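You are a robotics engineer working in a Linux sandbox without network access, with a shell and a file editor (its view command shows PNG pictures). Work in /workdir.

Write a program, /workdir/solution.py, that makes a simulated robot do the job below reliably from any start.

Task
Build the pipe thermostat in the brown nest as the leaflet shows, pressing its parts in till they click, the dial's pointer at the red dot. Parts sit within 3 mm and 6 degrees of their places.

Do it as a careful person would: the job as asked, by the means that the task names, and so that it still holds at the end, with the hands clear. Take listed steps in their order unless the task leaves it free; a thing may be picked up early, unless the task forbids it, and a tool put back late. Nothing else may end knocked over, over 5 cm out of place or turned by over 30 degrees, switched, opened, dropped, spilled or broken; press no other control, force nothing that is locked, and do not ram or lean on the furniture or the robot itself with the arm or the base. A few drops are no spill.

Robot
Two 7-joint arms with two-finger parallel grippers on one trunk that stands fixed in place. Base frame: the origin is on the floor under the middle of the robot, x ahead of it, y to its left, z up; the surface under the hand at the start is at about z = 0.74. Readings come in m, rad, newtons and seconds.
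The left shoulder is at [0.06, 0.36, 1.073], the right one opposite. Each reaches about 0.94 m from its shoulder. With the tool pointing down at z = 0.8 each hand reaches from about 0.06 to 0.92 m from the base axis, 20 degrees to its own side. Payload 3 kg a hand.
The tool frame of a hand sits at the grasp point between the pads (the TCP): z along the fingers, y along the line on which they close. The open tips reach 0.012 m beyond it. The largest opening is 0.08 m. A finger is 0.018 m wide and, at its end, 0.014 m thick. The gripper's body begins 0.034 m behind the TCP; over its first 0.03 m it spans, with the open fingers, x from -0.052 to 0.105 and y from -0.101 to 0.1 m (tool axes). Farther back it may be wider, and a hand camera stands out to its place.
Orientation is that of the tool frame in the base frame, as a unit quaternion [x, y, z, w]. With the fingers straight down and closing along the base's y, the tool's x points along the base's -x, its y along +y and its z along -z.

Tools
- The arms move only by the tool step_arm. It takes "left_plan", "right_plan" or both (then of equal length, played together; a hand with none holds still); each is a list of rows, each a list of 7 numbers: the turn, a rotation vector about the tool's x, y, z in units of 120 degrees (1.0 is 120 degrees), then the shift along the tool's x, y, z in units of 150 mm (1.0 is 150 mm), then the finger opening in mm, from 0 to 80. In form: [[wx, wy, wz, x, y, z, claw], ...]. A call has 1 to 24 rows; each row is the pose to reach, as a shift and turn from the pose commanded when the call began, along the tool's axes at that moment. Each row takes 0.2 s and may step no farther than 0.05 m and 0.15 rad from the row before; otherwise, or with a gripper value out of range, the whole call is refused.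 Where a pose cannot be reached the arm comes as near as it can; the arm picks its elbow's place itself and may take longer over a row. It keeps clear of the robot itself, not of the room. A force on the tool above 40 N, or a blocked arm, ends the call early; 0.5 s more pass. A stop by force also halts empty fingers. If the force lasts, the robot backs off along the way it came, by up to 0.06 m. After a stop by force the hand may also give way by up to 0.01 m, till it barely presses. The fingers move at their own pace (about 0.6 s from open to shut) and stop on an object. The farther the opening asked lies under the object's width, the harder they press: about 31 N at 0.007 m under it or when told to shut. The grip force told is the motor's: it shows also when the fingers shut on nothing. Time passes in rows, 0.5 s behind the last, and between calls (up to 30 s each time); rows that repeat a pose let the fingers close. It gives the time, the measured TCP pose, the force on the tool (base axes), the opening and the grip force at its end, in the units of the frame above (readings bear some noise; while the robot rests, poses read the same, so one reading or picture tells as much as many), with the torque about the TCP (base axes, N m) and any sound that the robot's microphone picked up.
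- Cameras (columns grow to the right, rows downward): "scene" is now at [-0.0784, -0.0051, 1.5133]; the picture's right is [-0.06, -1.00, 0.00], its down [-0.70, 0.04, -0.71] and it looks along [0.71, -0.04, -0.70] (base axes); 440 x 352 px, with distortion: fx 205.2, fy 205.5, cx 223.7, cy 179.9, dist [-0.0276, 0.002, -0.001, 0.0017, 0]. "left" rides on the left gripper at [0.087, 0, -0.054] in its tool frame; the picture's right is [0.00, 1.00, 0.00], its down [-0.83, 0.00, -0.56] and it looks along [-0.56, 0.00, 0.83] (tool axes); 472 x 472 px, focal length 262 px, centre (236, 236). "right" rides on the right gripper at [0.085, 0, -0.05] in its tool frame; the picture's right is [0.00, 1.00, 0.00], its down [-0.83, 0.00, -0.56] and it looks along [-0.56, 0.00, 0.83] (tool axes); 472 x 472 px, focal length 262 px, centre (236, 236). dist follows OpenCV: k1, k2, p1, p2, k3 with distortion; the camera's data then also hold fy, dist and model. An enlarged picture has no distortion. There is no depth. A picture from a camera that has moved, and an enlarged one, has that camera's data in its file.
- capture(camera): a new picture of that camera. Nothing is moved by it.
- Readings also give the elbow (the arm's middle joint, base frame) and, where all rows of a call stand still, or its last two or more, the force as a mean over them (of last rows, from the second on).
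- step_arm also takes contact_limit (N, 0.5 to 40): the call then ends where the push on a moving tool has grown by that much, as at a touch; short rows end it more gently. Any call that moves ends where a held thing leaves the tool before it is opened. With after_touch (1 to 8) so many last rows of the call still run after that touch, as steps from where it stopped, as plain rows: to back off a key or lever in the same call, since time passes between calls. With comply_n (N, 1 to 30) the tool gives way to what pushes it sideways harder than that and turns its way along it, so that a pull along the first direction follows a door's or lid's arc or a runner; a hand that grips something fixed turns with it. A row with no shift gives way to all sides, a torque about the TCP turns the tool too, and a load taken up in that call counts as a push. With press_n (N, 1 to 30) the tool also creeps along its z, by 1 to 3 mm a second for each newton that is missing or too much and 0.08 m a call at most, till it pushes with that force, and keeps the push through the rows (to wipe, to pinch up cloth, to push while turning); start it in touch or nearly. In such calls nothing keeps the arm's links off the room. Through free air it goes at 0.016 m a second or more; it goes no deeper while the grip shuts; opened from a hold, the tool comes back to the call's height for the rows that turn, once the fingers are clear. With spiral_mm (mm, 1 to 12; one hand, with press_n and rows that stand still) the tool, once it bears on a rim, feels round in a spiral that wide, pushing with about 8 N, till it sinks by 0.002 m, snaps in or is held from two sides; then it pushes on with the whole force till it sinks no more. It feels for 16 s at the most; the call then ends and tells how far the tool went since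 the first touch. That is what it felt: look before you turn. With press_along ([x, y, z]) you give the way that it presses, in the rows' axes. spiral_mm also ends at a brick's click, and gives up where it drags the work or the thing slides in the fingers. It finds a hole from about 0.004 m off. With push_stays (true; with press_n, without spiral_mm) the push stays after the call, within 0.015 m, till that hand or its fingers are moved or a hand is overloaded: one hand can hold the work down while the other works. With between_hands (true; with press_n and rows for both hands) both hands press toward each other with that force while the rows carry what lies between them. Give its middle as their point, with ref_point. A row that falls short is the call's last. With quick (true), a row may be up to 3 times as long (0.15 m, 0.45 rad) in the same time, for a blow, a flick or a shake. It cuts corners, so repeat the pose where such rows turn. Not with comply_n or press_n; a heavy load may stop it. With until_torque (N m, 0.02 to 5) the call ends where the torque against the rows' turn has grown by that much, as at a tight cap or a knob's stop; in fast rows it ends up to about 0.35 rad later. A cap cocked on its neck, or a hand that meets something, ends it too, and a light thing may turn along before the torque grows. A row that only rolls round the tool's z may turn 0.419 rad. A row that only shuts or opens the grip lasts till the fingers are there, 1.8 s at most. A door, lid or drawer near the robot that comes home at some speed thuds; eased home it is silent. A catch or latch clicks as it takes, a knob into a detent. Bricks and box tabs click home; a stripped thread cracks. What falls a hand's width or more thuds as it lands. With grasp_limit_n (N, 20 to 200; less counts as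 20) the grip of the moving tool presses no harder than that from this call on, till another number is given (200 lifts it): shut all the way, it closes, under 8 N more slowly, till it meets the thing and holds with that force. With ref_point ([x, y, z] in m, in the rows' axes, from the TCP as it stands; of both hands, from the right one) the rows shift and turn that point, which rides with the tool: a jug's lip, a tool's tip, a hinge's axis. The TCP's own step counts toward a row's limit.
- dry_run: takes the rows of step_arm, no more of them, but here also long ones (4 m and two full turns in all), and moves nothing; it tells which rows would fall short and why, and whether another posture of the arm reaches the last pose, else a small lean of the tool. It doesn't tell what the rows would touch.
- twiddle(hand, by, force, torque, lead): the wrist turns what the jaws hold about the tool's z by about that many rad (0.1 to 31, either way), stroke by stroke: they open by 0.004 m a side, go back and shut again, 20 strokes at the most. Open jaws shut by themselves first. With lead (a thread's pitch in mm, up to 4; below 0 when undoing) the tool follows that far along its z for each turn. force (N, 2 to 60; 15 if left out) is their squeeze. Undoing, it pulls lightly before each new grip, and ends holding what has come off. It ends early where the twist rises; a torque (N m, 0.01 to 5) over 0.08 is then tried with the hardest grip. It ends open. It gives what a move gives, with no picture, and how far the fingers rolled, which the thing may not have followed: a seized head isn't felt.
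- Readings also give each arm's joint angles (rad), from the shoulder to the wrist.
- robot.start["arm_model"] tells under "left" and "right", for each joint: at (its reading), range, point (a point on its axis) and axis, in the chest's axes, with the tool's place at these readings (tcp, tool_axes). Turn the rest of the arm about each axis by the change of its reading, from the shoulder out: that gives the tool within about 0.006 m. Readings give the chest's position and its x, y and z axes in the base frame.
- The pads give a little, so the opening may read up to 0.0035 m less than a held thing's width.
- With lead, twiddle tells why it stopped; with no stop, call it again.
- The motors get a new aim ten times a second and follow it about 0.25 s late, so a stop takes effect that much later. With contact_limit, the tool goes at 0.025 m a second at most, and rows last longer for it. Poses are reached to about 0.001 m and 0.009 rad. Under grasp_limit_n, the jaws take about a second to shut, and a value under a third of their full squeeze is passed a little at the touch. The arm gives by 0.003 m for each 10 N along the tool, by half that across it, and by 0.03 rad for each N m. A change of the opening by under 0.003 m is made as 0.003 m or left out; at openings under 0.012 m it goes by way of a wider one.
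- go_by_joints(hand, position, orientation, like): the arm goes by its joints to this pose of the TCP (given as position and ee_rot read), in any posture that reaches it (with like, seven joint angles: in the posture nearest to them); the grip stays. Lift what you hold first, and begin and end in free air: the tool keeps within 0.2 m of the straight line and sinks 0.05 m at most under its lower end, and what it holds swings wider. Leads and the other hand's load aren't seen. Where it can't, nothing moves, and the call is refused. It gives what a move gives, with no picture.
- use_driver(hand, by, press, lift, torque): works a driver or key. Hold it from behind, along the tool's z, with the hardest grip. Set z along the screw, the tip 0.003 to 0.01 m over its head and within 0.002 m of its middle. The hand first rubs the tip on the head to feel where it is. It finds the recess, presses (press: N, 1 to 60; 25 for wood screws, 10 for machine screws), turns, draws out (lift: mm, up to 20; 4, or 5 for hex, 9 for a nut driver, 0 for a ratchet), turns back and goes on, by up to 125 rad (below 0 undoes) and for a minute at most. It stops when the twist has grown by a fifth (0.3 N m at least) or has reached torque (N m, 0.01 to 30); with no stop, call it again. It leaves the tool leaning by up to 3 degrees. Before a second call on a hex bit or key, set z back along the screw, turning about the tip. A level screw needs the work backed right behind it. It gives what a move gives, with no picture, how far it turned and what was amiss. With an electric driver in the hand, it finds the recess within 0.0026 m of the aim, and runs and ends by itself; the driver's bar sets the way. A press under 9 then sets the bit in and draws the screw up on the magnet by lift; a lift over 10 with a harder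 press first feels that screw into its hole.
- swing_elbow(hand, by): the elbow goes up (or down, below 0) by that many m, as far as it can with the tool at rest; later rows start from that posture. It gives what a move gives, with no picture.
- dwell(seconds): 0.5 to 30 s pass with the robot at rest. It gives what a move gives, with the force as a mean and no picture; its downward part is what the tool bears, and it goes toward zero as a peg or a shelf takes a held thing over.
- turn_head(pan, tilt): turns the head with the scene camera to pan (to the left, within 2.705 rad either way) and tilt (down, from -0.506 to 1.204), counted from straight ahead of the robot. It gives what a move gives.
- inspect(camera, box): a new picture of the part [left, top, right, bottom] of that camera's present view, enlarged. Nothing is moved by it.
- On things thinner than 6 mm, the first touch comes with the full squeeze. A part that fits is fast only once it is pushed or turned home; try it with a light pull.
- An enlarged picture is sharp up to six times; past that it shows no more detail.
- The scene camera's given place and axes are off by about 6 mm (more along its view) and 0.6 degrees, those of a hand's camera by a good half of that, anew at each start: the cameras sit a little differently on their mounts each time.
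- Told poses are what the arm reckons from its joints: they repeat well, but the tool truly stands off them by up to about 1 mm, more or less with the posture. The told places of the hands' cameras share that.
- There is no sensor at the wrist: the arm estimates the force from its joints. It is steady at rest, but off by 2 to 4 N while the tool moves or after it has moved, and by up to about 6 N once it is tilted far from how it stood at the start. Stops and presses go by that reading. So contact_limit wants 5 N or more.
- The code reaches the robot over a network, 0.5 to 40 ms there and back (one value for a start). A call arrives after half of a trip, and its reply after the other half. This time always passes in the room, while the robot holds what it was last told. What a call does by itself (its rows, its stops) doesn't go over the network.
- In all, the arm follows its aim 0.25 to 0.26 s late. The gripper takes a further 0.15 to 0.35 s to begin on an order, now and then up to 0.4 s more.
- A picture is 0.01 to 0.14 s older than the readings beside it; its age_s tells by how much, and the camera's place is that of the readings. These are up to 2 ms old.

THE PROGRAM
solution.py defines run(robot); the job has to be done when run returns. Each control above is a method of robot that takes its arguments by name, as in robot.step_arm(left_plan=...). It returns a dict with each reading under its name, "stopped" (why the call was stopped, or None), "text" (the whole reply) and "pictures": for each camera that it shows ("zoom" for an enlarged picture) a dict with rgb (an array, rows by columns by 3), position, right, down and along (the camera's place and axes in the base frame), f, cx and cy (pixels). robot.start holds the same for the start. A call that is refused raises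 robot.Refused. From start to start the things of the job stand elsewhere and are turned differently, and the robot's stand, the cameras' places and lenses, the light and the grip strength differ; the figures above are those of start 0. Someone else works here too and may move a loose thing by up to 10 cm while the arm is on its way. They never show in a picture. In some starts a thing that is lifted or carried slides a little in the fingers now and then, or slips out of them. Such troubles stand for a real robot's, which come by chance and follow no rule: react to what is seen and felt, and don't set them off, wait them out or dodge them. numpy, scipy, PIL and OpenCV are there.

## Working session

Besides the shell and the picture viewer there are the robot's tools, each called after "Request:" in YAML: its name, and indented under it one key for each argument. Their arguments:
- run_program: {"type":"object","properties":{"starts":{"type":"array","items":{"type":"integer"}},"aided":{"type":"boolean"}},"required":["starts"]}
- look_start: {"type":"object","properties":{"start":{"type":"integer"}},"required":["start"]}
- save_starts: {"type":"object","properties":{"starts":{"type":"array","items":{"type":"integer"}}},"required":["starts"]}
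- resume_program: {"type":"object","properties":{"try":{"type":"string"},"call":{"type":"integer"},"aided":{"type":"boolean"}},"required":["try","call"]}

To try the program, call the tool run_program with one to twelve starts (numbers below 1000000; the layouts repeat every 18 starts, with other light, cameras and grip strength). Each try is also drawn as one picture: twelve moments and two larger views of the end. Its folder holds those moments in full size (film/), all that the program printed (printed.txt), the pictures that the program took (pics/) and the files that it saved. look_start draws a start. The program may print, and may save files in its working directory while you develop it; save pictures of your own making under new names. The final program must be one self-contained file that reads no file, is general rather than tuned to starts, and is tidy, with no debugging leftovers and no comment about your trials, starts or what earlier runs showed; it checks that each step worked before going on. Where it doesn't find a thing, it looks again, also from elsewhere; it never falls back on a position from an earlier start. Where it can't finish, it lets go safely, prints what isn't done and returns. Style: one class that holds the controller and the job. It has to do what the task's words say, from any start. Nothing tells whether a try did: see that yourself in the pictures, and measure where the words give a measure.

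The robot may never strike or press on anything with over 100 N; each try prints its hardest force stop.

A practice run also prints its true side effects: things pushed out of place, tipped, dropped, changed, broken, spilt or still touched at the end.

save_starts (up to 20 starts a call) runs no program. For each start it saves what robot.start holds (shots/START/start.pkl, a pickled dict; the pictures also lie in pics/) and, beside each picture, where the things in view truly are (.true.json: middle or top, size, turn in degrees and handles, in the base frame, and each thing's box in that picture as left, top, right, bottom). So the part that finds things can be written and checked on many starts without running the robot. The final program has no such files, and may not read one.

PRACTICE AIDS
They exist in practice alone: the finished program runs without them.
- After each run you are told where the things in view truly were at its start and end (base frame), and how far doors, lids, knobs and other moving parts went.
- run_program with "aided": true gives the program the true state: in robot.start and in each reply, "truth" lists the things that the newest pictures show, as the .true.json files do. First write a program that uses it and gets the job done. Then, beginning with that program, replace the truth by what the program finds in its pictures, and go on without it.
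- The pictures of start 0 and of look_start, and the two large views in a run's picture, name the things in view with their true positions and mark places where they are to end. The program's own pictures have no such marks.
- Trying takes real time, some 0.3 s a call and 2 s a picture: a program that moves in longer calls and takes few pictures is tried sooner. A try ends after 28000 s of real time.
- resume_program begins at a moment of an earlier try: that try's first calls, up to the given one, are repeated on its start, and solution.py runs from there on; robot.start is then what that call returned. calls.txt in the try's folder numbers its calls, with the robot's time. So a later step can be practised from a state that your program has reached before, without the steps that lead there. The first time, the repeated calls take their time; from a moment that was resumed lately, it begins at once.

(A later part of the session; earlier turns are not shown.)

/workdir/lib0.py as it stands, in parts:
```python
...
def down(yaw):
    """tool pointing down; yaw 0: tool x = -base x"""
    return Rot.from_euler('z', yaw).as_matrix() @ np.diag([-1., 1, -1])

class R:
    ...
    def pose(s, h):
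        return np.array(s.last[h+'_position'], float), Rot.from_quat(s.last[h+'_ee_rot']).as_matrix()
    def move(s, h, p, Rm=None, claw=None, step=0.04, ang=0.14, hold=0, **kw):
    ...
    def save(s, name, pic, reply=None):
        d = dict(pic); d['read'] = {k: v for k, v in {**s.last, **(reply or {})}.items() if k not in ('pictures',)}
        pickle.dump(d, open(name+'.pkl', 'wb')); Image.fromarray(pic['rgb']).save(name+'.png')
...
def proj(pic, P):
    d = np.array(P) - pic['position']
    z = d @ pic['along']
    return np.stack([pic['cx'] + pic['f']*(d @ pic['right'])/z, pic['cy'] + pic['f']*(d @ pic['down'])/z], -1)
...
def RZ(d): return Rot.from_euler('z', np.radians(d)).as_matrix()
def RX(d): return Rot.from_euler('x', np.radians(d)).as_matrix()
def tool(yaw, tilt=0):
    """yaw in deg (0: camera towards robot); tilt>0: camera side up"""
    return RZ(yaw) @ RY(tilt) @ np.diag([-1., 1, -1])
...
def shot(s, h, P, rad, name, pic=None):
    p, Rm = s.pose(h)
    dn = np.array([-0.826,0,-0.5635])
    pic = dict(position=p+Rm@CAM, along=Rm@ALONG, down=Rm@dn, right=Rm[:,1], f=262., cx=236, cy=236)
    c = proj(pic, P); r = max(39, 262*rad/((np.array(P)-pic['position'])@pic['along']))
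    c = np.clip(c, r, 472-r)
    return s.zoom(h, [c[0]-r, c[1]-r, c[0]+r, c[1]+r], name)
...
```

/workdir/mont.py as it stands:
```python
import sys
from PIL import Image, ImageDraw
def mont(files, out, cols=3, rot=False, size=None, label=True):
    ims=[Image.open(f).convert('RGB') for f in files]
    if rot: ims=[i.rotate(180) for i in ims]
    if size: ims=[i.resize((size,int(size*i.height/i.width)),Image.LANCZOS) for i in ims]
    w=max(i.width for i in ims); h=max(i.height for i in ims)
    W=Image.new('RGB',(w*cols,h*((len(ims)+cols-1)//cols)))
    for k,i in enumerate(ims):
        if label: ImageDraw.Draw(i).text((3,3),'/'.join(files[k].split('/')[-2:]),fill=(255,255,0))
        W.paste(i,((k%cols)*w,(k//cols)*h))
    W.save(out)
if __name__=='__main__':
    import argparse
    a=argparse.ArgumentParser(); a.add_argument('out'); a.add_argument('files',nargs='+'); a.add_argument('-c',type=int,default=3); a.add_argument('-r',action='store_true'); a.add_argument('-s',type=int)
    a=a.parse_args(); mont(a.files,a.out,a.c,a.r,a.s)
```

```bash
cd /workdir; D=runs/007_start0; head -c 3500 $D/printed.txt;  python3 mont.py view/a.png $D/fing_{80,80l,80r,30,30z,0}.png -c 3
```

```text
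0.13040637969970703 {'stopped': None, 'text': 'every row is in reach', 'every row is in reach': '', 'pictures': {}}
0.3862595558166504 {'stopped': None, 'text': 'left hand would fall short: row 2, 3 (row 2: the arm is stretched; short by 0.044 m and 0.0 rad; another posture of the arm reaches the last pose)', 'left hand would fall short': 'row 2, 3 (row 2: the arm is stretched; short by 0.044 m and 0.0 rad; another posture of the arm reaches the last pose)', 'pictures': {}}
STOP stopped in row 3 (left hand): the arm was blocked; the commanded pose is now the measured one
STOP stopped in row 10 (left hand): the arm was blocked; the commanded pose is now the measured one
0 [0.6211, 0.4179, 0.7616] [-0.6, 0.2, -0.2] [-0.24, -0.18, 0.01] [-0.29, 0.609, 0.166, 2.124, -0.234, 0.422, -1.513]
time: 10.3
left_position: [0.6211, 0.4179, 0.7616]
left_ee_rot: [0.708, 0.706, 0.001, 0.001]
left_ft_force: [-0.6, 0.2, -0.2]
left_torque: [-0.24, -0.18, 0.01]
left_gripper_width: 0.0296
left_finger_force: 0.0
left_joint angles: [-0.29, 0.609, 0.166, 2.124, -0.234, 0.422, -1.513]
left_elbow: [0.3009, 0.418, 1.286]
right_position: [0.647, -0.2578, 0.997]
right_ee_rot: [0.001, 1.0, 0.0, 0.001]
right_ft_force: [-0.6, -0.9, 0.9]
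right_torque: [0.14, 0.02, -0.16]
right_gripper_width: 0.08
right_finger_force: 0.0
right_joint angles: [0.089, 0.218, 0.087, 1.984, -0.024, 0.937, 0.19]
right_elbow: [0.207, -0.3399, 1.3639]
left joints allow a turn about the tool's z of: [2.618, -4.363]
the left forearm leant on something, up to 41 N
chest position: [0.0001, -0.0001, 1.0729]
chest axes: [[1.0, 0.0, 0.0], [0.0, 1.0, 0.0002], [0.0, -0.0002, 1.0]]
head pan, tilt: [-0.059, 0.78]
hardest press of base, trunk or arm so far: 39 N
stops so far: 2
stopped in row 10 (left hand): the arm was blocked; the commanded pose is now the measured one
STOP stopped in row 3 (left hand): the arm was blocked (forearm on something outside); the commanded pose is now the measured one
STOP stopped in row 2 (left hand): the arm was blocked; the commanded pose is now the measured one
STOP stopped in row 10 (left hand): the force on the tool changed by as much as was asked; the commanded pose now lies on the row's line, as far along as the tool got
-25 [0.6199, 0.4195, 0.7533] [-0.6, -2.0, 0.2] [0.05, 0.02, 0.03] [-0.312, 0.632, 0.182, 2.119, -0.03, 0.412, -1.714]
STOP stopped in row 3 (left hand): the arm was blocked (forearm on something outside); the commanded pose is now the measured one
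STOP stopped in row 2 (left hand): the arm was blocked; the commanded pose is now the measured one
STOP stopped in row 11 (left hand): the force on the tool changed by as much as was asked; the commanded pose now lies on the row's line, as far along as the tool got
-32 [0.6208, 0.4199, 0.7538] [-0.8, -0.3, -0.2] [-0.14, -0.15, 0.16] [-0.316, 0.635, 0.182, 2.105, 0.14, 0.442, -1.873]
STOP stopped in row 3 (left hand): the arm was blocked (forearm on something outside); the commanded pose is now the measured one
STOP stopped in row 11 (left hand): the arm was blocked (forearm on something outside); the commanded pose is now the measured one
-40 [0.6214, 0.4178, 0.7659] [0.7, -1.3, -0.4] [-0.05, -0.05, -0.06] [-0.312, 0.611, 0.173, 2.094, 0.354, 0.506, -2.08]
STOP stopped in row 3 (left hand): the arm was blocked (forearm on something outside); the commanded pose is now the measured one
STOP stopped in row 2 (left hand): the arm was blocked (forearm on something outside); the commanded pose is now the measured 
```

View /workdir/view/a.png

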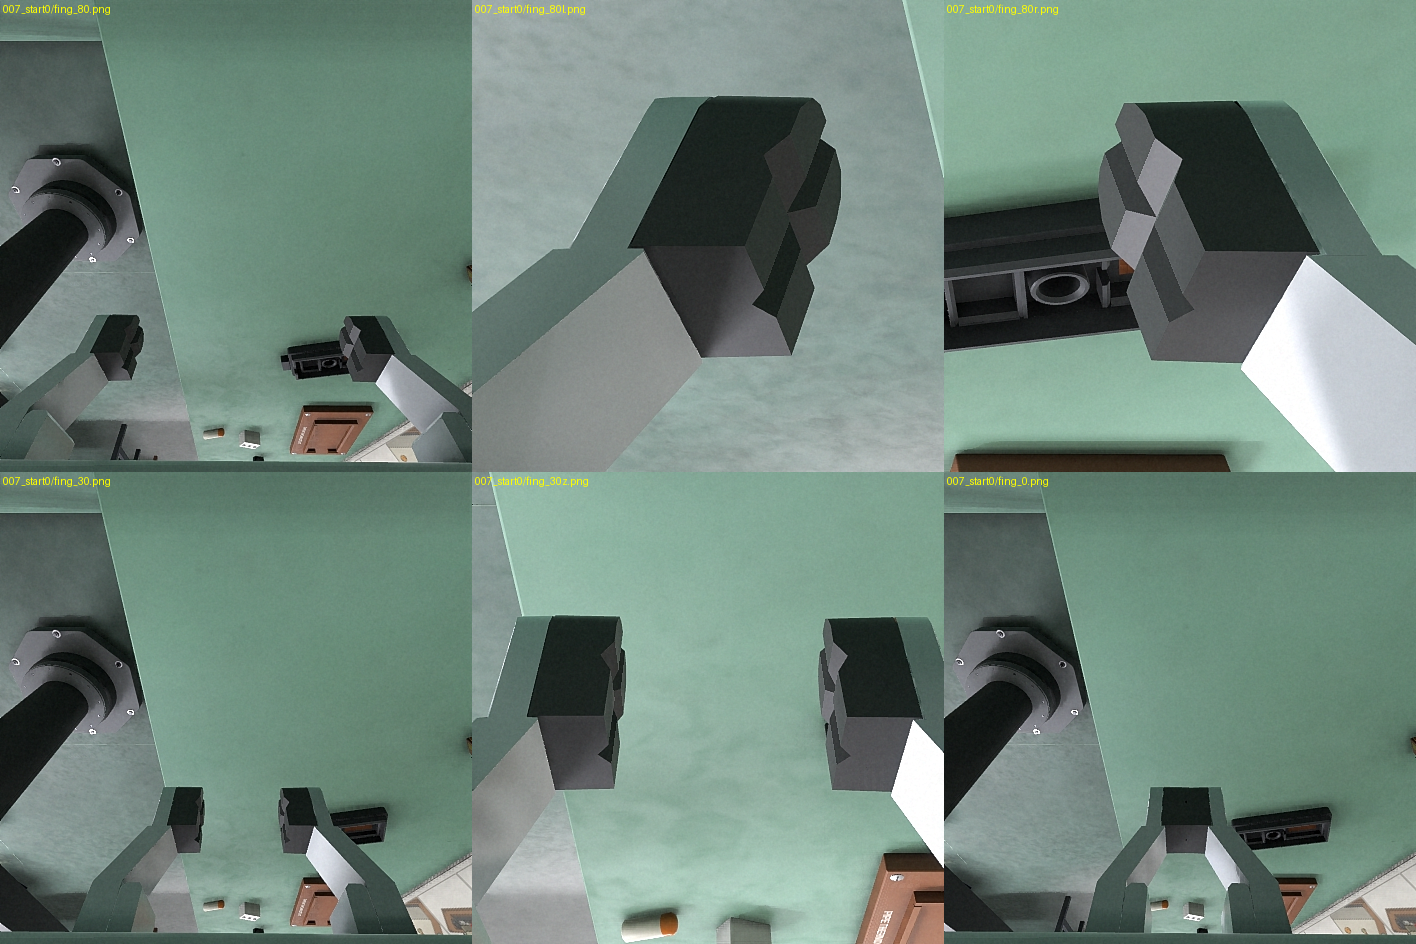

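```bash
cd /workdir; cat > kin0.py <<'EOF'
class Kin:
    def __init__(s, model, chest):
        s.at=np.array(model['at']); s.rng=np.array(model['range']); s.pt=np.array(model['point'])+chest
        s.ax=np.array(model['axis']); s.ax/=np.linalg.norm(s.ax,axis=1)[:,None]
        s.tcp=np.array(model['tcp'])+chest; s.R=Rot.from_matrix(np.array(model['tool_axes']).T).as_matrix()
    def fk(s,q):
        Rm=np.eye(3); t=np.zeros(3); P=[];A=[]
        for i in range(7):
            P.append(Rm@s.pt[i]+t); A.append(Rm@s.ax[i])
            Ri=Rot.from_rotvec(s.ax[i]*(q[i]-s.at[i])).as_matrix()
            t=t+Rm@(s.pt[i]-Ri@s.pt[i]); Rm=Rm@Ri
        return Rm@s.tcp+t, Rm@s.R, np.array(P), np.array(A)
    def ik(s,p,Rm,q):
        q=np.array(q,float)
        for i in range(100):
            a,B,P,A=s.fk(q); e=np.r_[p-a,0.3*Rot.from_matrix(Rm@B.T).as_rotvec()]
            J=np.vstack([np.cross(A,a-P).T,0.3*A.T]); J[:,2]=0
            d=J.T@np.linalg.solve(J@J.T+1e-4*np.eye(6),e); q+=d*min(1,0.3/(abs(d).max()+1e-9)); q=np.clip(q,s.rng[:,0],s.rng[:,1])
        return q,np.linalg.norm(e)
EOF
cat lib0.py kin0.py > solution.py; cat >> solution.py <<'EOF'
def run(robot):
    np.set_printoptions(precision=3,suppress=True)
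    s = R(robot)
    h='right'
    K=Kin(robot.start['arm_model'][h],np.array(robot.start['chest position']))
    def goj(p,Rm,seed):
        q,e=K.ik(np.array(p),Rm,seed); t=time.time(); t0=s.last['time']
        try:
            s.last=robot.go_by_joints(hand=h,position=list(map(float,p)),orientation=Rot.from_matrix(Rm).as_quat().tolist(),like=q.tolist())
        except robot.Refused as ex:
            print('refused',ex,q); return
        s.cmd[h]=(np.array(p),Rm)
        a,B=s.pose(h)
        print('goj',q,'%.4f'%e,'got',s.last[h+'_joint angles'],'err',(a-p)*1000,np.degrees(Rot.from_matrix(B@Rm.T).as_rotvec()),'fk',(K.fk(s.last[h+'_joint angles'])[0]-a)*1000,'t %.1f real %.1f'%(s.last['time']-t0,time.time()-t), s.last['stopped'])
    P=np.array([0.62,-0.36,0.84])
    s.move(h,[0.62,-0.36,0.9],tool(0),claw=30)
    goj(P,tool(90),[0,0.6,0,1.9,0,0.7,-1.5]); print(s.last['text'][-400:])
    for tilt in [0,-25,-32,-40,-50,50,60]:
        goj(P,tool(90,tilt),s.last[h+'_joint angles'][:2]+[0]+s.last[h+'_joint angles'][3:])
        z0={0:0.765,-25:0.765,-32:0.77,-40:0.78,-50:0.80,50:0.77,60:0.78}[tilt]
        s.move(h,[P[0],P[1],z0],step=0.02)
        r=s.move(h,[P[0],P[1],0.745],step=0.003,contact_limit=5)
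        print('TOUCH',tilt, r[h+'_position'], r[h+'_ft_force'], r[h+'_torque'], r[h+'_joint angles'])
        s.move(h,P,step=0.02); print(s.last[h+'_joint angles'])
    goj(P,tool(180),[0,0.6,0,1.9,0,0.7,-3])
    for i in range(3):
        s.move(h,P-[0,0,0.04],step=0.005); s.move(h,P,step=0.005); print(s.last[h+'_joint angles'])
    goj(P,tool(-100),[0,0.6,0,1.9,0,0.7,1.7])
    goj([0.74,-0.02,0.82],tool(-100),[0,0.6,0,1.9,0,0.7,1.7])
    goj([0.74,-0.02,0.82],tool(0),[0,0.6,0,1.9,0,0.7,0])
    goj([0.78,-0.02,0.82],tool(0),[0,0.6,0,1.9,0,0.7,0])
    for x in [0.783,0.786,0.789,0.792,0.795]:
        s.move(h,[x,-0.02,0.82],tool(0)); print(x,s.pose(h)[0],s.last[h+'_joint angles'])
    goj([0.55,-0.12,1.1],tool(0),[0,0.6,0,1.9,0,0.7,0])
    s.move(h,[0.55,-0.12,1.1],claw=50,hold=3)
    s.move('left', [0.55,0.05,1.13], RX(-56) @ down(np.radians(-90)))
    for nm,y in [('a',0),('b',90),('c',45)]:
        goj([0.55,-0.12,1.1],tool(y),s.last[h+'_joint angles'])
        p,Rm=s.pose(h)
        shot(s,'left',p+Rm@[0,0.032 if y<90 else 0.032,0.003],0.02,'pad_'+nm)
        shot(s,'left',p+Rm@[0,-0.032,0.003],0.02,'pad2_'+nm)
EOF
```

```text
(no output)
```

Request:
run_program:
  starts: [0]

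```text
start 0: the program ran to its end; ended at 97 s after 58 calls; force stops 0; side effects: none; picture: runs/008_start0/film.png
truly, at the start (base frame, m): black base shell middle [0.733, 0.208, 0.748], turned -167.0 degrees; brown bimetal switch middle [0.844, 0.358, 0.754], turned -146.0 degrees; white terminal block middle [0.64, -0.034, 0.749], turned -127.0 degrees; orange pilot light middle [0.58, -0.018, 0.746], turned -158.0 degrees; black cable grommet middle [0.663, -0.148, 0.749], turned 65.0 degrees; cream cover middle [0.8, -0.394, 0.754], turned -23.0 degrees; black dial middle [0.737, -0.225, 0.747], turned 12.0 degrees; yellow test lead middle [0.669, -0.57, 0.742]; yellow sample thermostat middle [0.782, -0.548, 0.745], turned -90.0 degrees; leaflet middle [0.976, -0.033, 0.873], turned -108.0 degrees; yellow test plug middle [0.779, -0.592, 0.745], turned -90.0 degrees
truly, at the end (base frame, m): black base shell middle [0.733, 0.208, 0.748], turned -167.0 degrees; brown bimetal switch middle [0.844, 0.358, 0.754], turned -146.0 degrees; white terminal block middle [0.64, -0.034, 0.749], turned -127.0 degrees; orange pilot light middle [0.58, -0.018, 0.746], turned -158.0 degrees; black cable grommet middle [0.663, -0.148, 0.749], turned 65.0 degrees; cream cover middle [0.8, -0.394, 0.754], turned -23.0 degrees; black dial middle [0.737, -0.225, 0.747], turned 12.0 degrees
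963, 0.463] err [ 0.7 -0.4  0.1] [-0.115 -0.229  0.229] fk [0.012 0.874 0.245] t 2.9 real 1.6 None
goj [0.441 1.2   0.    0.797 0.    1.145 0.441] 0.0000 got [0.442, 1.197, 0.0, 0.803, -0.003, 1.141, 0.442] err [-0.4  0.3 -0.1] [-0.115 -0.115  0.115] fk [ 0.073 -0.296 -0.188] t 1.4 real 1.1 None
0.783 [ 0.782 -0.02   0.82 ] [0.442, 1.218, 0.0, 0.763, -0.003, 1.159, 0.442]
0.786 [ 0.786 -0.02   0.82 ] [0.44, 1.255, 0.0, 0.696, -0.003, 1.189, 0.438]
0.789 [ 0.789 -0.02   0.82 ] [0.438, 1.297, 0.0, 0.62, -0.003, 1.223, 0.436]
0.792 [ 0.791 -0.02   0.82 ] [0.431, 1.389, 0.017, 0.45, -0.021, 1.302, 0.438]
short right 0.0041024382993531975 0.004898969687642658 time: 81.9
left_position: [0.6143, 0.1844, 1.0075]
left_ee_rot: [0.0, 1.0, 0.0, 0.0]
left_ft_force: [-0.5, -0.4, 0.0]
left_torque: [-0.14, -0.02, 0.03]
left_gripper_width: 0.08
left_finger_force: 0.0
left_joint angles: [0.202, 0.166, 0.108, 2.028, -0.023, 0.949, 0.321]
left_elbow: [0.1891, 0.3249, 1.3709]
right_position: [0.7909, -0.0199, 0.8201]
right_ee_rot: [-0.001, 1.0, -0.002, 0.001]
right_ft_force: [-1.5, -1.7, 0.3]
right_torque: [0.14, -0.24, -0.1]
right_gripper_width: 0.0303
right_finger_force: 0.0
right_joint angles: [0.431, 1.388, 0.017, 0.45, -0.021, 1.302, 0.438]
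right_elbow: [0.3551, -0.2221, 1.0491]
right hand out of reach, approached as far as the arm can: row 1 (row 1: the arm is stretched; short by 0.004 m and 0.0 rad)
right joints allow a turn about the tool's z of: [1.571, -4.189]
chest position: [0.0001, 0.0, 1.0729]
chest axes: [[1.0, 0.0, 0.0], [0.0, 1.0, 0.0], [0.0, 0.0, 1.0]]
head pan, tilt: [-0.059, 0.78]
0.795 [ 0.791 -0.02   0.82 ] [0.431, 1.388, 0.017, 0.45, -0.021, 1.302, 0.438]
goj [ 0.456 -0.027  0.     2.025  0.     1.144  0.455] 0.0000 got [0.412, -0.028, 0.044, 2.026, 0.002, 1.143, 0.454] err [-0.6 -0.1  0.3] [0.    0.    0.115] fk [ 0.2    0.559 -0.23 ] t 3.3 real 2.2 None
goj [ 0.411 -0.027  0.044  2.025  0.001  1.144  0.454] 0.0000 got [0.412, -0.026, 0.044, 2.025, 0.002, 1.143, 0.454] err [0.1 0.1 0.2] [0.    0.    0.115] fk [-0.19   0.509 -0.748] t 0.8 real 0.5 None
goj [ 0.411 -0.027  0.044  2.025  0.001  1.144 -1.116] 0.0000 got [0.415, -0.026, 0.042, 2.023, -0.002, 1.147, -1.117] err [0.2 0.2 0.4] [-0.162  0.     0.162] fk [-0.443  0.263 -0.355] t 3.2 real 1.6 None
goj [ 0.413 -0.027  0.042  2.025  0.001  1.144 -0.331] 0.0000 got [0.401, -0.026, 0.054, 2.023, 0.0, 1.147, -0.328] err [0.1 0.2 0.4] [-0.044  0.106 -0.078] fk [-0.016 -0.455 -0.363] t 2.2 real 1.2 None
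```

```bash
cd /workdir; D=runs/008_start0; grep -E "^(goj|TOUCH|\[|refus)" $D/printed.txt | head -38 | cut -c1-230;  python3 mont.py view/a.png $D/pad_{a,b,c}.png $D/pad2_{a,b,c}.png -c 3 -r
```

```text
goj [-0.     0.405  0.     2.185  0.     0.552 -1.571] 0.0000 got [-0.04, 0.405, 0.038, 2.187, -0.028, 0.546, -1.555] err [-0.1  0.1 -0.5] [-0.    -0.162  0.162] fk [ 0.332 -0.341  0.456] t 2.9 real 1.6 None
goj [-0.     0.405  0.     2.185  0.     0.552 -1.571] 0.0000 got [-0.04, 0.405, 0.038, 2.187, -0.026, 0.548, -1.553] err [ 0.1 -0.2 -0.1] [ 0.081 -0.243  0.   ] fk [-0.283  0.017 -0.122] t 0.7 real 0.5 None
TOUCH 0 [0.6204, -0.3606, 0.7533] [0.2, -1.5, 0.6] [0.17, 0.12, 0.0] [-0.017, 0.614, 0.014, 2.138, -0.019, 0.387, -1.559]
[-0.028, 0.405, 0.028, 2.189, -0.019, 0.545, -1.557]
goj [-0.084  0.439  0.     2.117  0.671  0.744 -2.192] 0.0000 got [-0.103, 0.44, 0.019, 2.115, 0.661, 0.744, -2.187] err [0.3 0.3 0.3] [0.084 0.044 0.176] fk [ 0.159 -0.107  0.213] t 1.6 real 0.9 None
TOUCH -25 [0.6203, -0.3608, 0.7558] [0.0, -2.1, 0.9] [0.23, -0.1, 0.02] [-0.136, 0.639, 0.068, 2.054, 0.726, 0.618, -2.286]
[-0.124, 0.44, 0.042, 2.119, 0.648, 0.735, -2.178]
goj [-0.121  0.462  0.     2.086  0.785  0.84  -2.301] 0.0000 got [-0.141, 0.463, 0.021, 2.087, 0.775, 0.834, -2.299] err [-0.2  0.4  0.2] [ 0.002 -0.045  0.156] fk [ 0.19 -0.54 -0.53] t 0.9 real 0.6 None
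TOUCH -32 [0.6205, -0.36, 0.7558] [0.0, -2.6, 0.5] [0.21, -0.06, 0.01] [-0.168, 0.66, 0.065, 2.019, 0.838, 0.724, -2.402]
[-0.161, 0.461, 0.044, 2.089, 0.763, 0.829, -2.288]
goj [-0.165  0.497  0.     2.048  0.886  0.959 -2.398] 0.0000 got [-0.18, 0.494, 0.017, 2.051, 0.876, 0.949, -2.396] err [-0.3  0.4  0.1] [-0.311 -0.208  0.097] fk [ 0.472 -0.631  0.363] t 0.9 real 0.5 None
TOUCH -40 [0.6204, -0.3599, 0.764] [-1.8, -1.8, 0.5] [-0.05, -0.13, -0.21] [-0.197, 0.67, 0.049, 1.988, 0.927, 0.86, -2.489]
[-0.201, 0.496, 0.037, 2.053, 0.867, 0.946, -2.388]
goj [-0.221  0.552  0.     1.997  0.983  1.116 -2.489] 0.0000 got [-0.237, 0.552, 0.019, 1.997, 0.972, 1.108, -2.482] err [0.3 0.2 0.3] [-0.133  0.     0.   ] fk [-0.247  0.078 -0.687] t 1.0 real 0.6 None
TOUCH -50 [0.6201, -0.36, 0.7817] [-1.9, -2.6, 1.5] [0.09, -0.24, -0.28] [-0.246, 0.682, 0.037, 1.948, 1.0, 1.047, -2.552]
[-0.25, 0.55, 0.033, 2.0, 0.967, 1.1, -2.478]
goj [ 0.221  0.552  0.     1.996 -0.982  1.116 -0.653] 0.0000 got [0.23, 0.553, -0.012, 1.997, -0.977, 1.114, -0.653] err [-0.1  0.  -0.1] [-0.122 -0.176 -0.186] fk [-0.538 -1.448 -0.592] t 3.3 real 2.1 None
TOUCH 50 [0.6204, -0.3599, 0.7556] [-1.8, 0.6, 0.6] [-0.12, -0.11, 0.32] [0.239, 0.749, -0.03, 1.915, -1.021, 1.038, -0.553]
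[0.234, 0.55, -0.016, 2.0, -0.976, 1.11, -0.654]
goj [ 0.272  0.619  0.     1.94  -1.058  1.277 -0.587] 0.0000 got [0.283, 0.621, -0.012, 1.937, -1.049, 1.274, -0.59] err [ 0.1  0.  -0.5] [ 0.128  0.059 -0.221] fk [0.195 0.168 0.426] t 0.9 real 0.6 None
TOUCH 60 [0.6204, -0.3599, 0.7631] [-2.7, 0.9, 0.8] [-0.01, -0.24, 0.51] [0.286, 0.799, -0.024, 1.855, -1.073, 1.215, -0.508]
[0.288, 0.616, -0.017, 1.943, -1.047, 1.269, -0.59]
goj [-0.     0.405  0.     2.185  0.     0.552 -3.142] 0.0000 got [-0.042, 0.407, 0.04, 2.183, -0.031, 0.553, -3.121] err [-0.2 -0.2 -0.4] [0.    0.115 0.115] fk [ 0.471 -0.049  0.074] t 4.1 real 2.4 None
[-0.056, 0.405, 0.054, 2.183, -0.042, 0.555, -3.112]
[-0.038, 0.407, 0.038, 2.185, -0.031, 0.553, -3.121]
[-0.054, 0.407, 0.052, 2.183, -0.042, 0.555, -3.114]
goj [-0.     0.405  0.     2.185  0.     0.552  1.745] 0.0000 got [0.014, 0.405, -0.012, 2.187, 0.003, 0.548, 1.747] err [-0.3  0.3 -0.2] [-0.249 -0.06  -0.139] fk [-0.009  0.4   -0.17 ] t 7.3 real 3.9 None
goj [0.464 0.99  0.    1.186 0.    0.966 2.077] 0.0395 got [0.658, 1.019, -0.298, 1.173, 0.302, 0.993, 2.075] err [ 0.3  0.1 -0.3] [-0.161  0.014  0.022] fk [ 0.245 -0.32   0.234] t 2.5 real 1.6 None
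goj [0.464 0.99  0.    1.186 0.    0.966 0.464] 0.0000 got [0.463, 0.99, 0.002, 1.185, -0.005, 0.963, 0.463] err [ 0.7 -0.4  0.1] [-0.115 -0.229  0.229] fk [0.012 0.874 0.245] t 2.9 real 1.6 None
goj [0.441 1.2   0.    0.797 0.    1.145 0.441] 0.0000 got [0.442, 1.197, 0.0, 0.803, -0.003, 1.141, 0.442] err [-0.4  0.3 -0.1] [-0.115 -0.115  0.115] fk [ 0.073 -0.296 -0.188] t 1.4 real 1.1 None
goj [ 0.456 -0.027  0.     2.025  0.     1.144  0.455] 0.0000 got [0.412, -0.028, 0.044, 2.026, 0.002, 1.143, 0.454] err [-0.6 -0.1  0.3] [0.    0.    0.115] fk [ 0.2    0.559 -0.23 ] t 3.3 real 2.2 None
goj [ 0.411 -0.027  0.044  2.025  0.001  1.144  0.454] 0.0000 got [0.412, -0.026, 0.044, 2.025, 0.002, 1.143, 0.454] err [0.1 0.1 0.2] [0.    0.    0.115] fk [-0.19   0.509 -0.748] t 0.8 real 0.5 None
goj [ 0.411 -0.027  0.044  2.025  0.001  1.144 -1.116] 0.0000 got [0.415, -0.026, 0.042, 2.023, -0.002, 1.147, -1.117] err [0.2 0.2 0.4] [-0.162  0.     0.162] fk [-0.443  0.263 -0.355] t 3.2 real 1.6 None
goj [ 0.413 -0.027  0.042  2.025  0.001  1.144 -0.331] 0.0000 got [0.401, -0.026, 0.054, 2.023, 0.0, 1.147, -0.328] err [0.1 0.2 0.4] [-0.044  0.106 -0.078] fk [-0.016 -0.455 -0.363] t 2.2 real 1.2 None
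```

View /workdir/view/a.png

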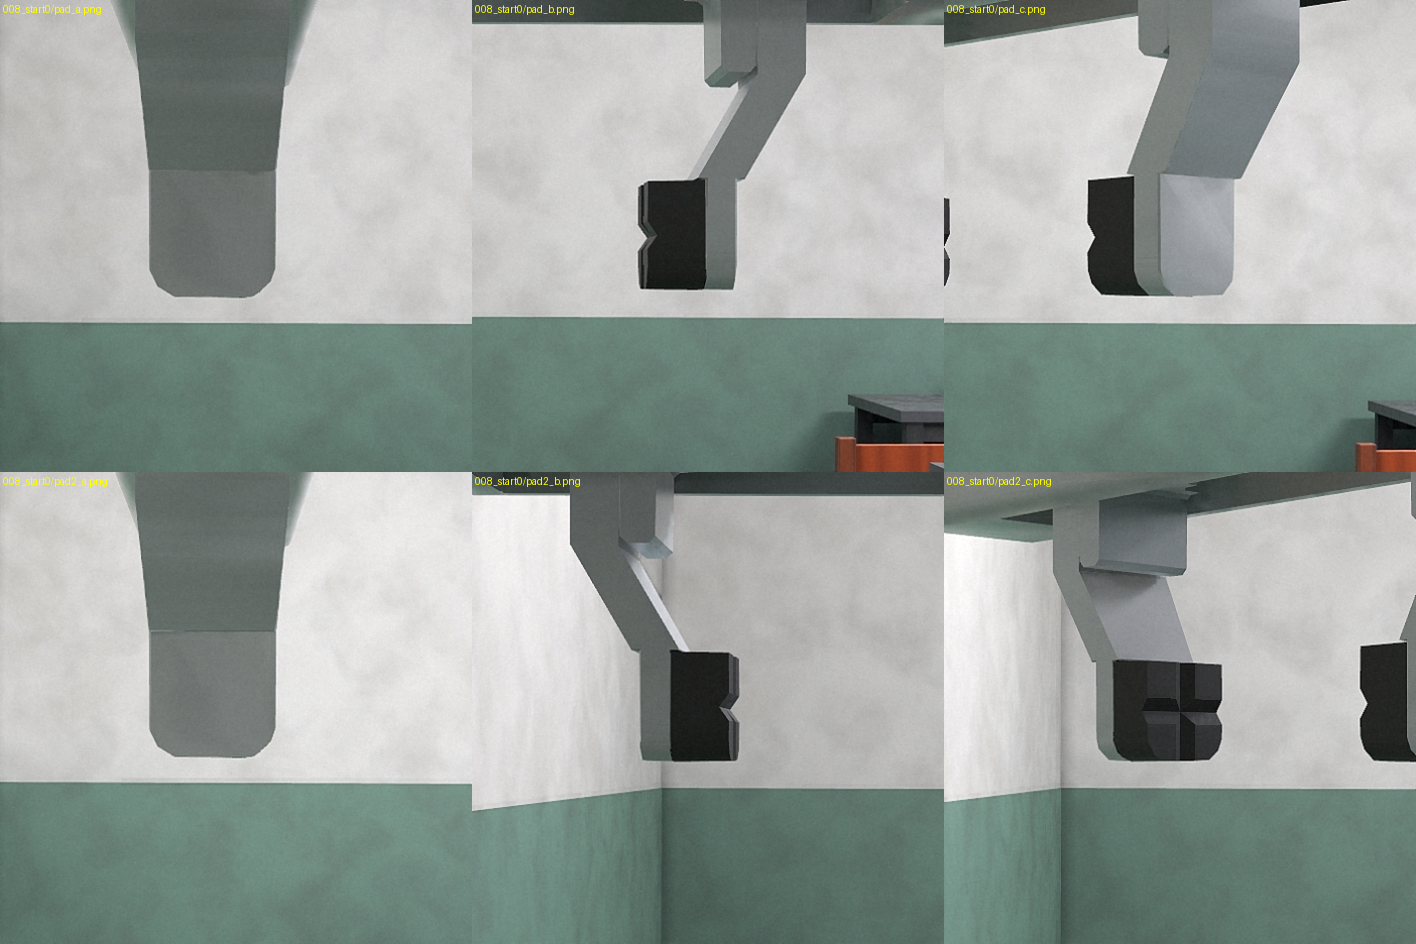

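```bash
cd /workdir; mkdir -p dev; cat > dev/rect.py <<'EOF'
import sys; sys.path.insert(0,'/workdir')
import pickle, numpy as np, cv2
from PIL import Image, ImageDraw
from lib0 import *
def rect(f,c,yaw,z,hx,hy,res,out,gain=1):
    d=pickle.load(open(f,'rb'))
    X,Y=np.meshgrid(np.arange(-hx,hx,res),np.arange(hy,-hy,-res))
    P=np.stack([X,Y,0*X],-1)/1000@RZ(yaw).T+[c[0],c[1],z]
    u=proj(d,P).astype('f4'); im=cv2.remap(d['rgb'],u[...,0],u[...,1],cv2.INTER_CUBIC)
    im=(255*(im/255.)**(1/gain)).astype('u1')
    I=Image.fromarray(im); D=ImageDraw.Draw(I)
    for x in range(-int(hx//10*10),int(hx),10):
        for y in range(-int(hy//10*10),int(hy),10):
            a,b=(x+hx)/res,(hy-y)/res; D.ellipse([a-1,b-1,a+1,b+1],fill=(255,0,0) if x and y else (0,0,255))
    I.save(out)
D='runs/006_start0/'
rect(D+'base_top.pkl',(0.733,0.208),-167,0.750,70,35,0.1,'view/1.png',1.8)
rect(D+'nest_top.pkl',(0.746,-0.02),-90,0.750,90,55,0.1286,'view/2.png')
a=Image.open('view/1.png');b=Image.open('view/2.png');W=Image.new('RGB',(1400,a.height+b.height));W.paste(a,(0,0));W.paste(b,(0,a.height));W.save('view/a.png')
EOF
python3 dev/rect.py
```

```text
(no output)
```

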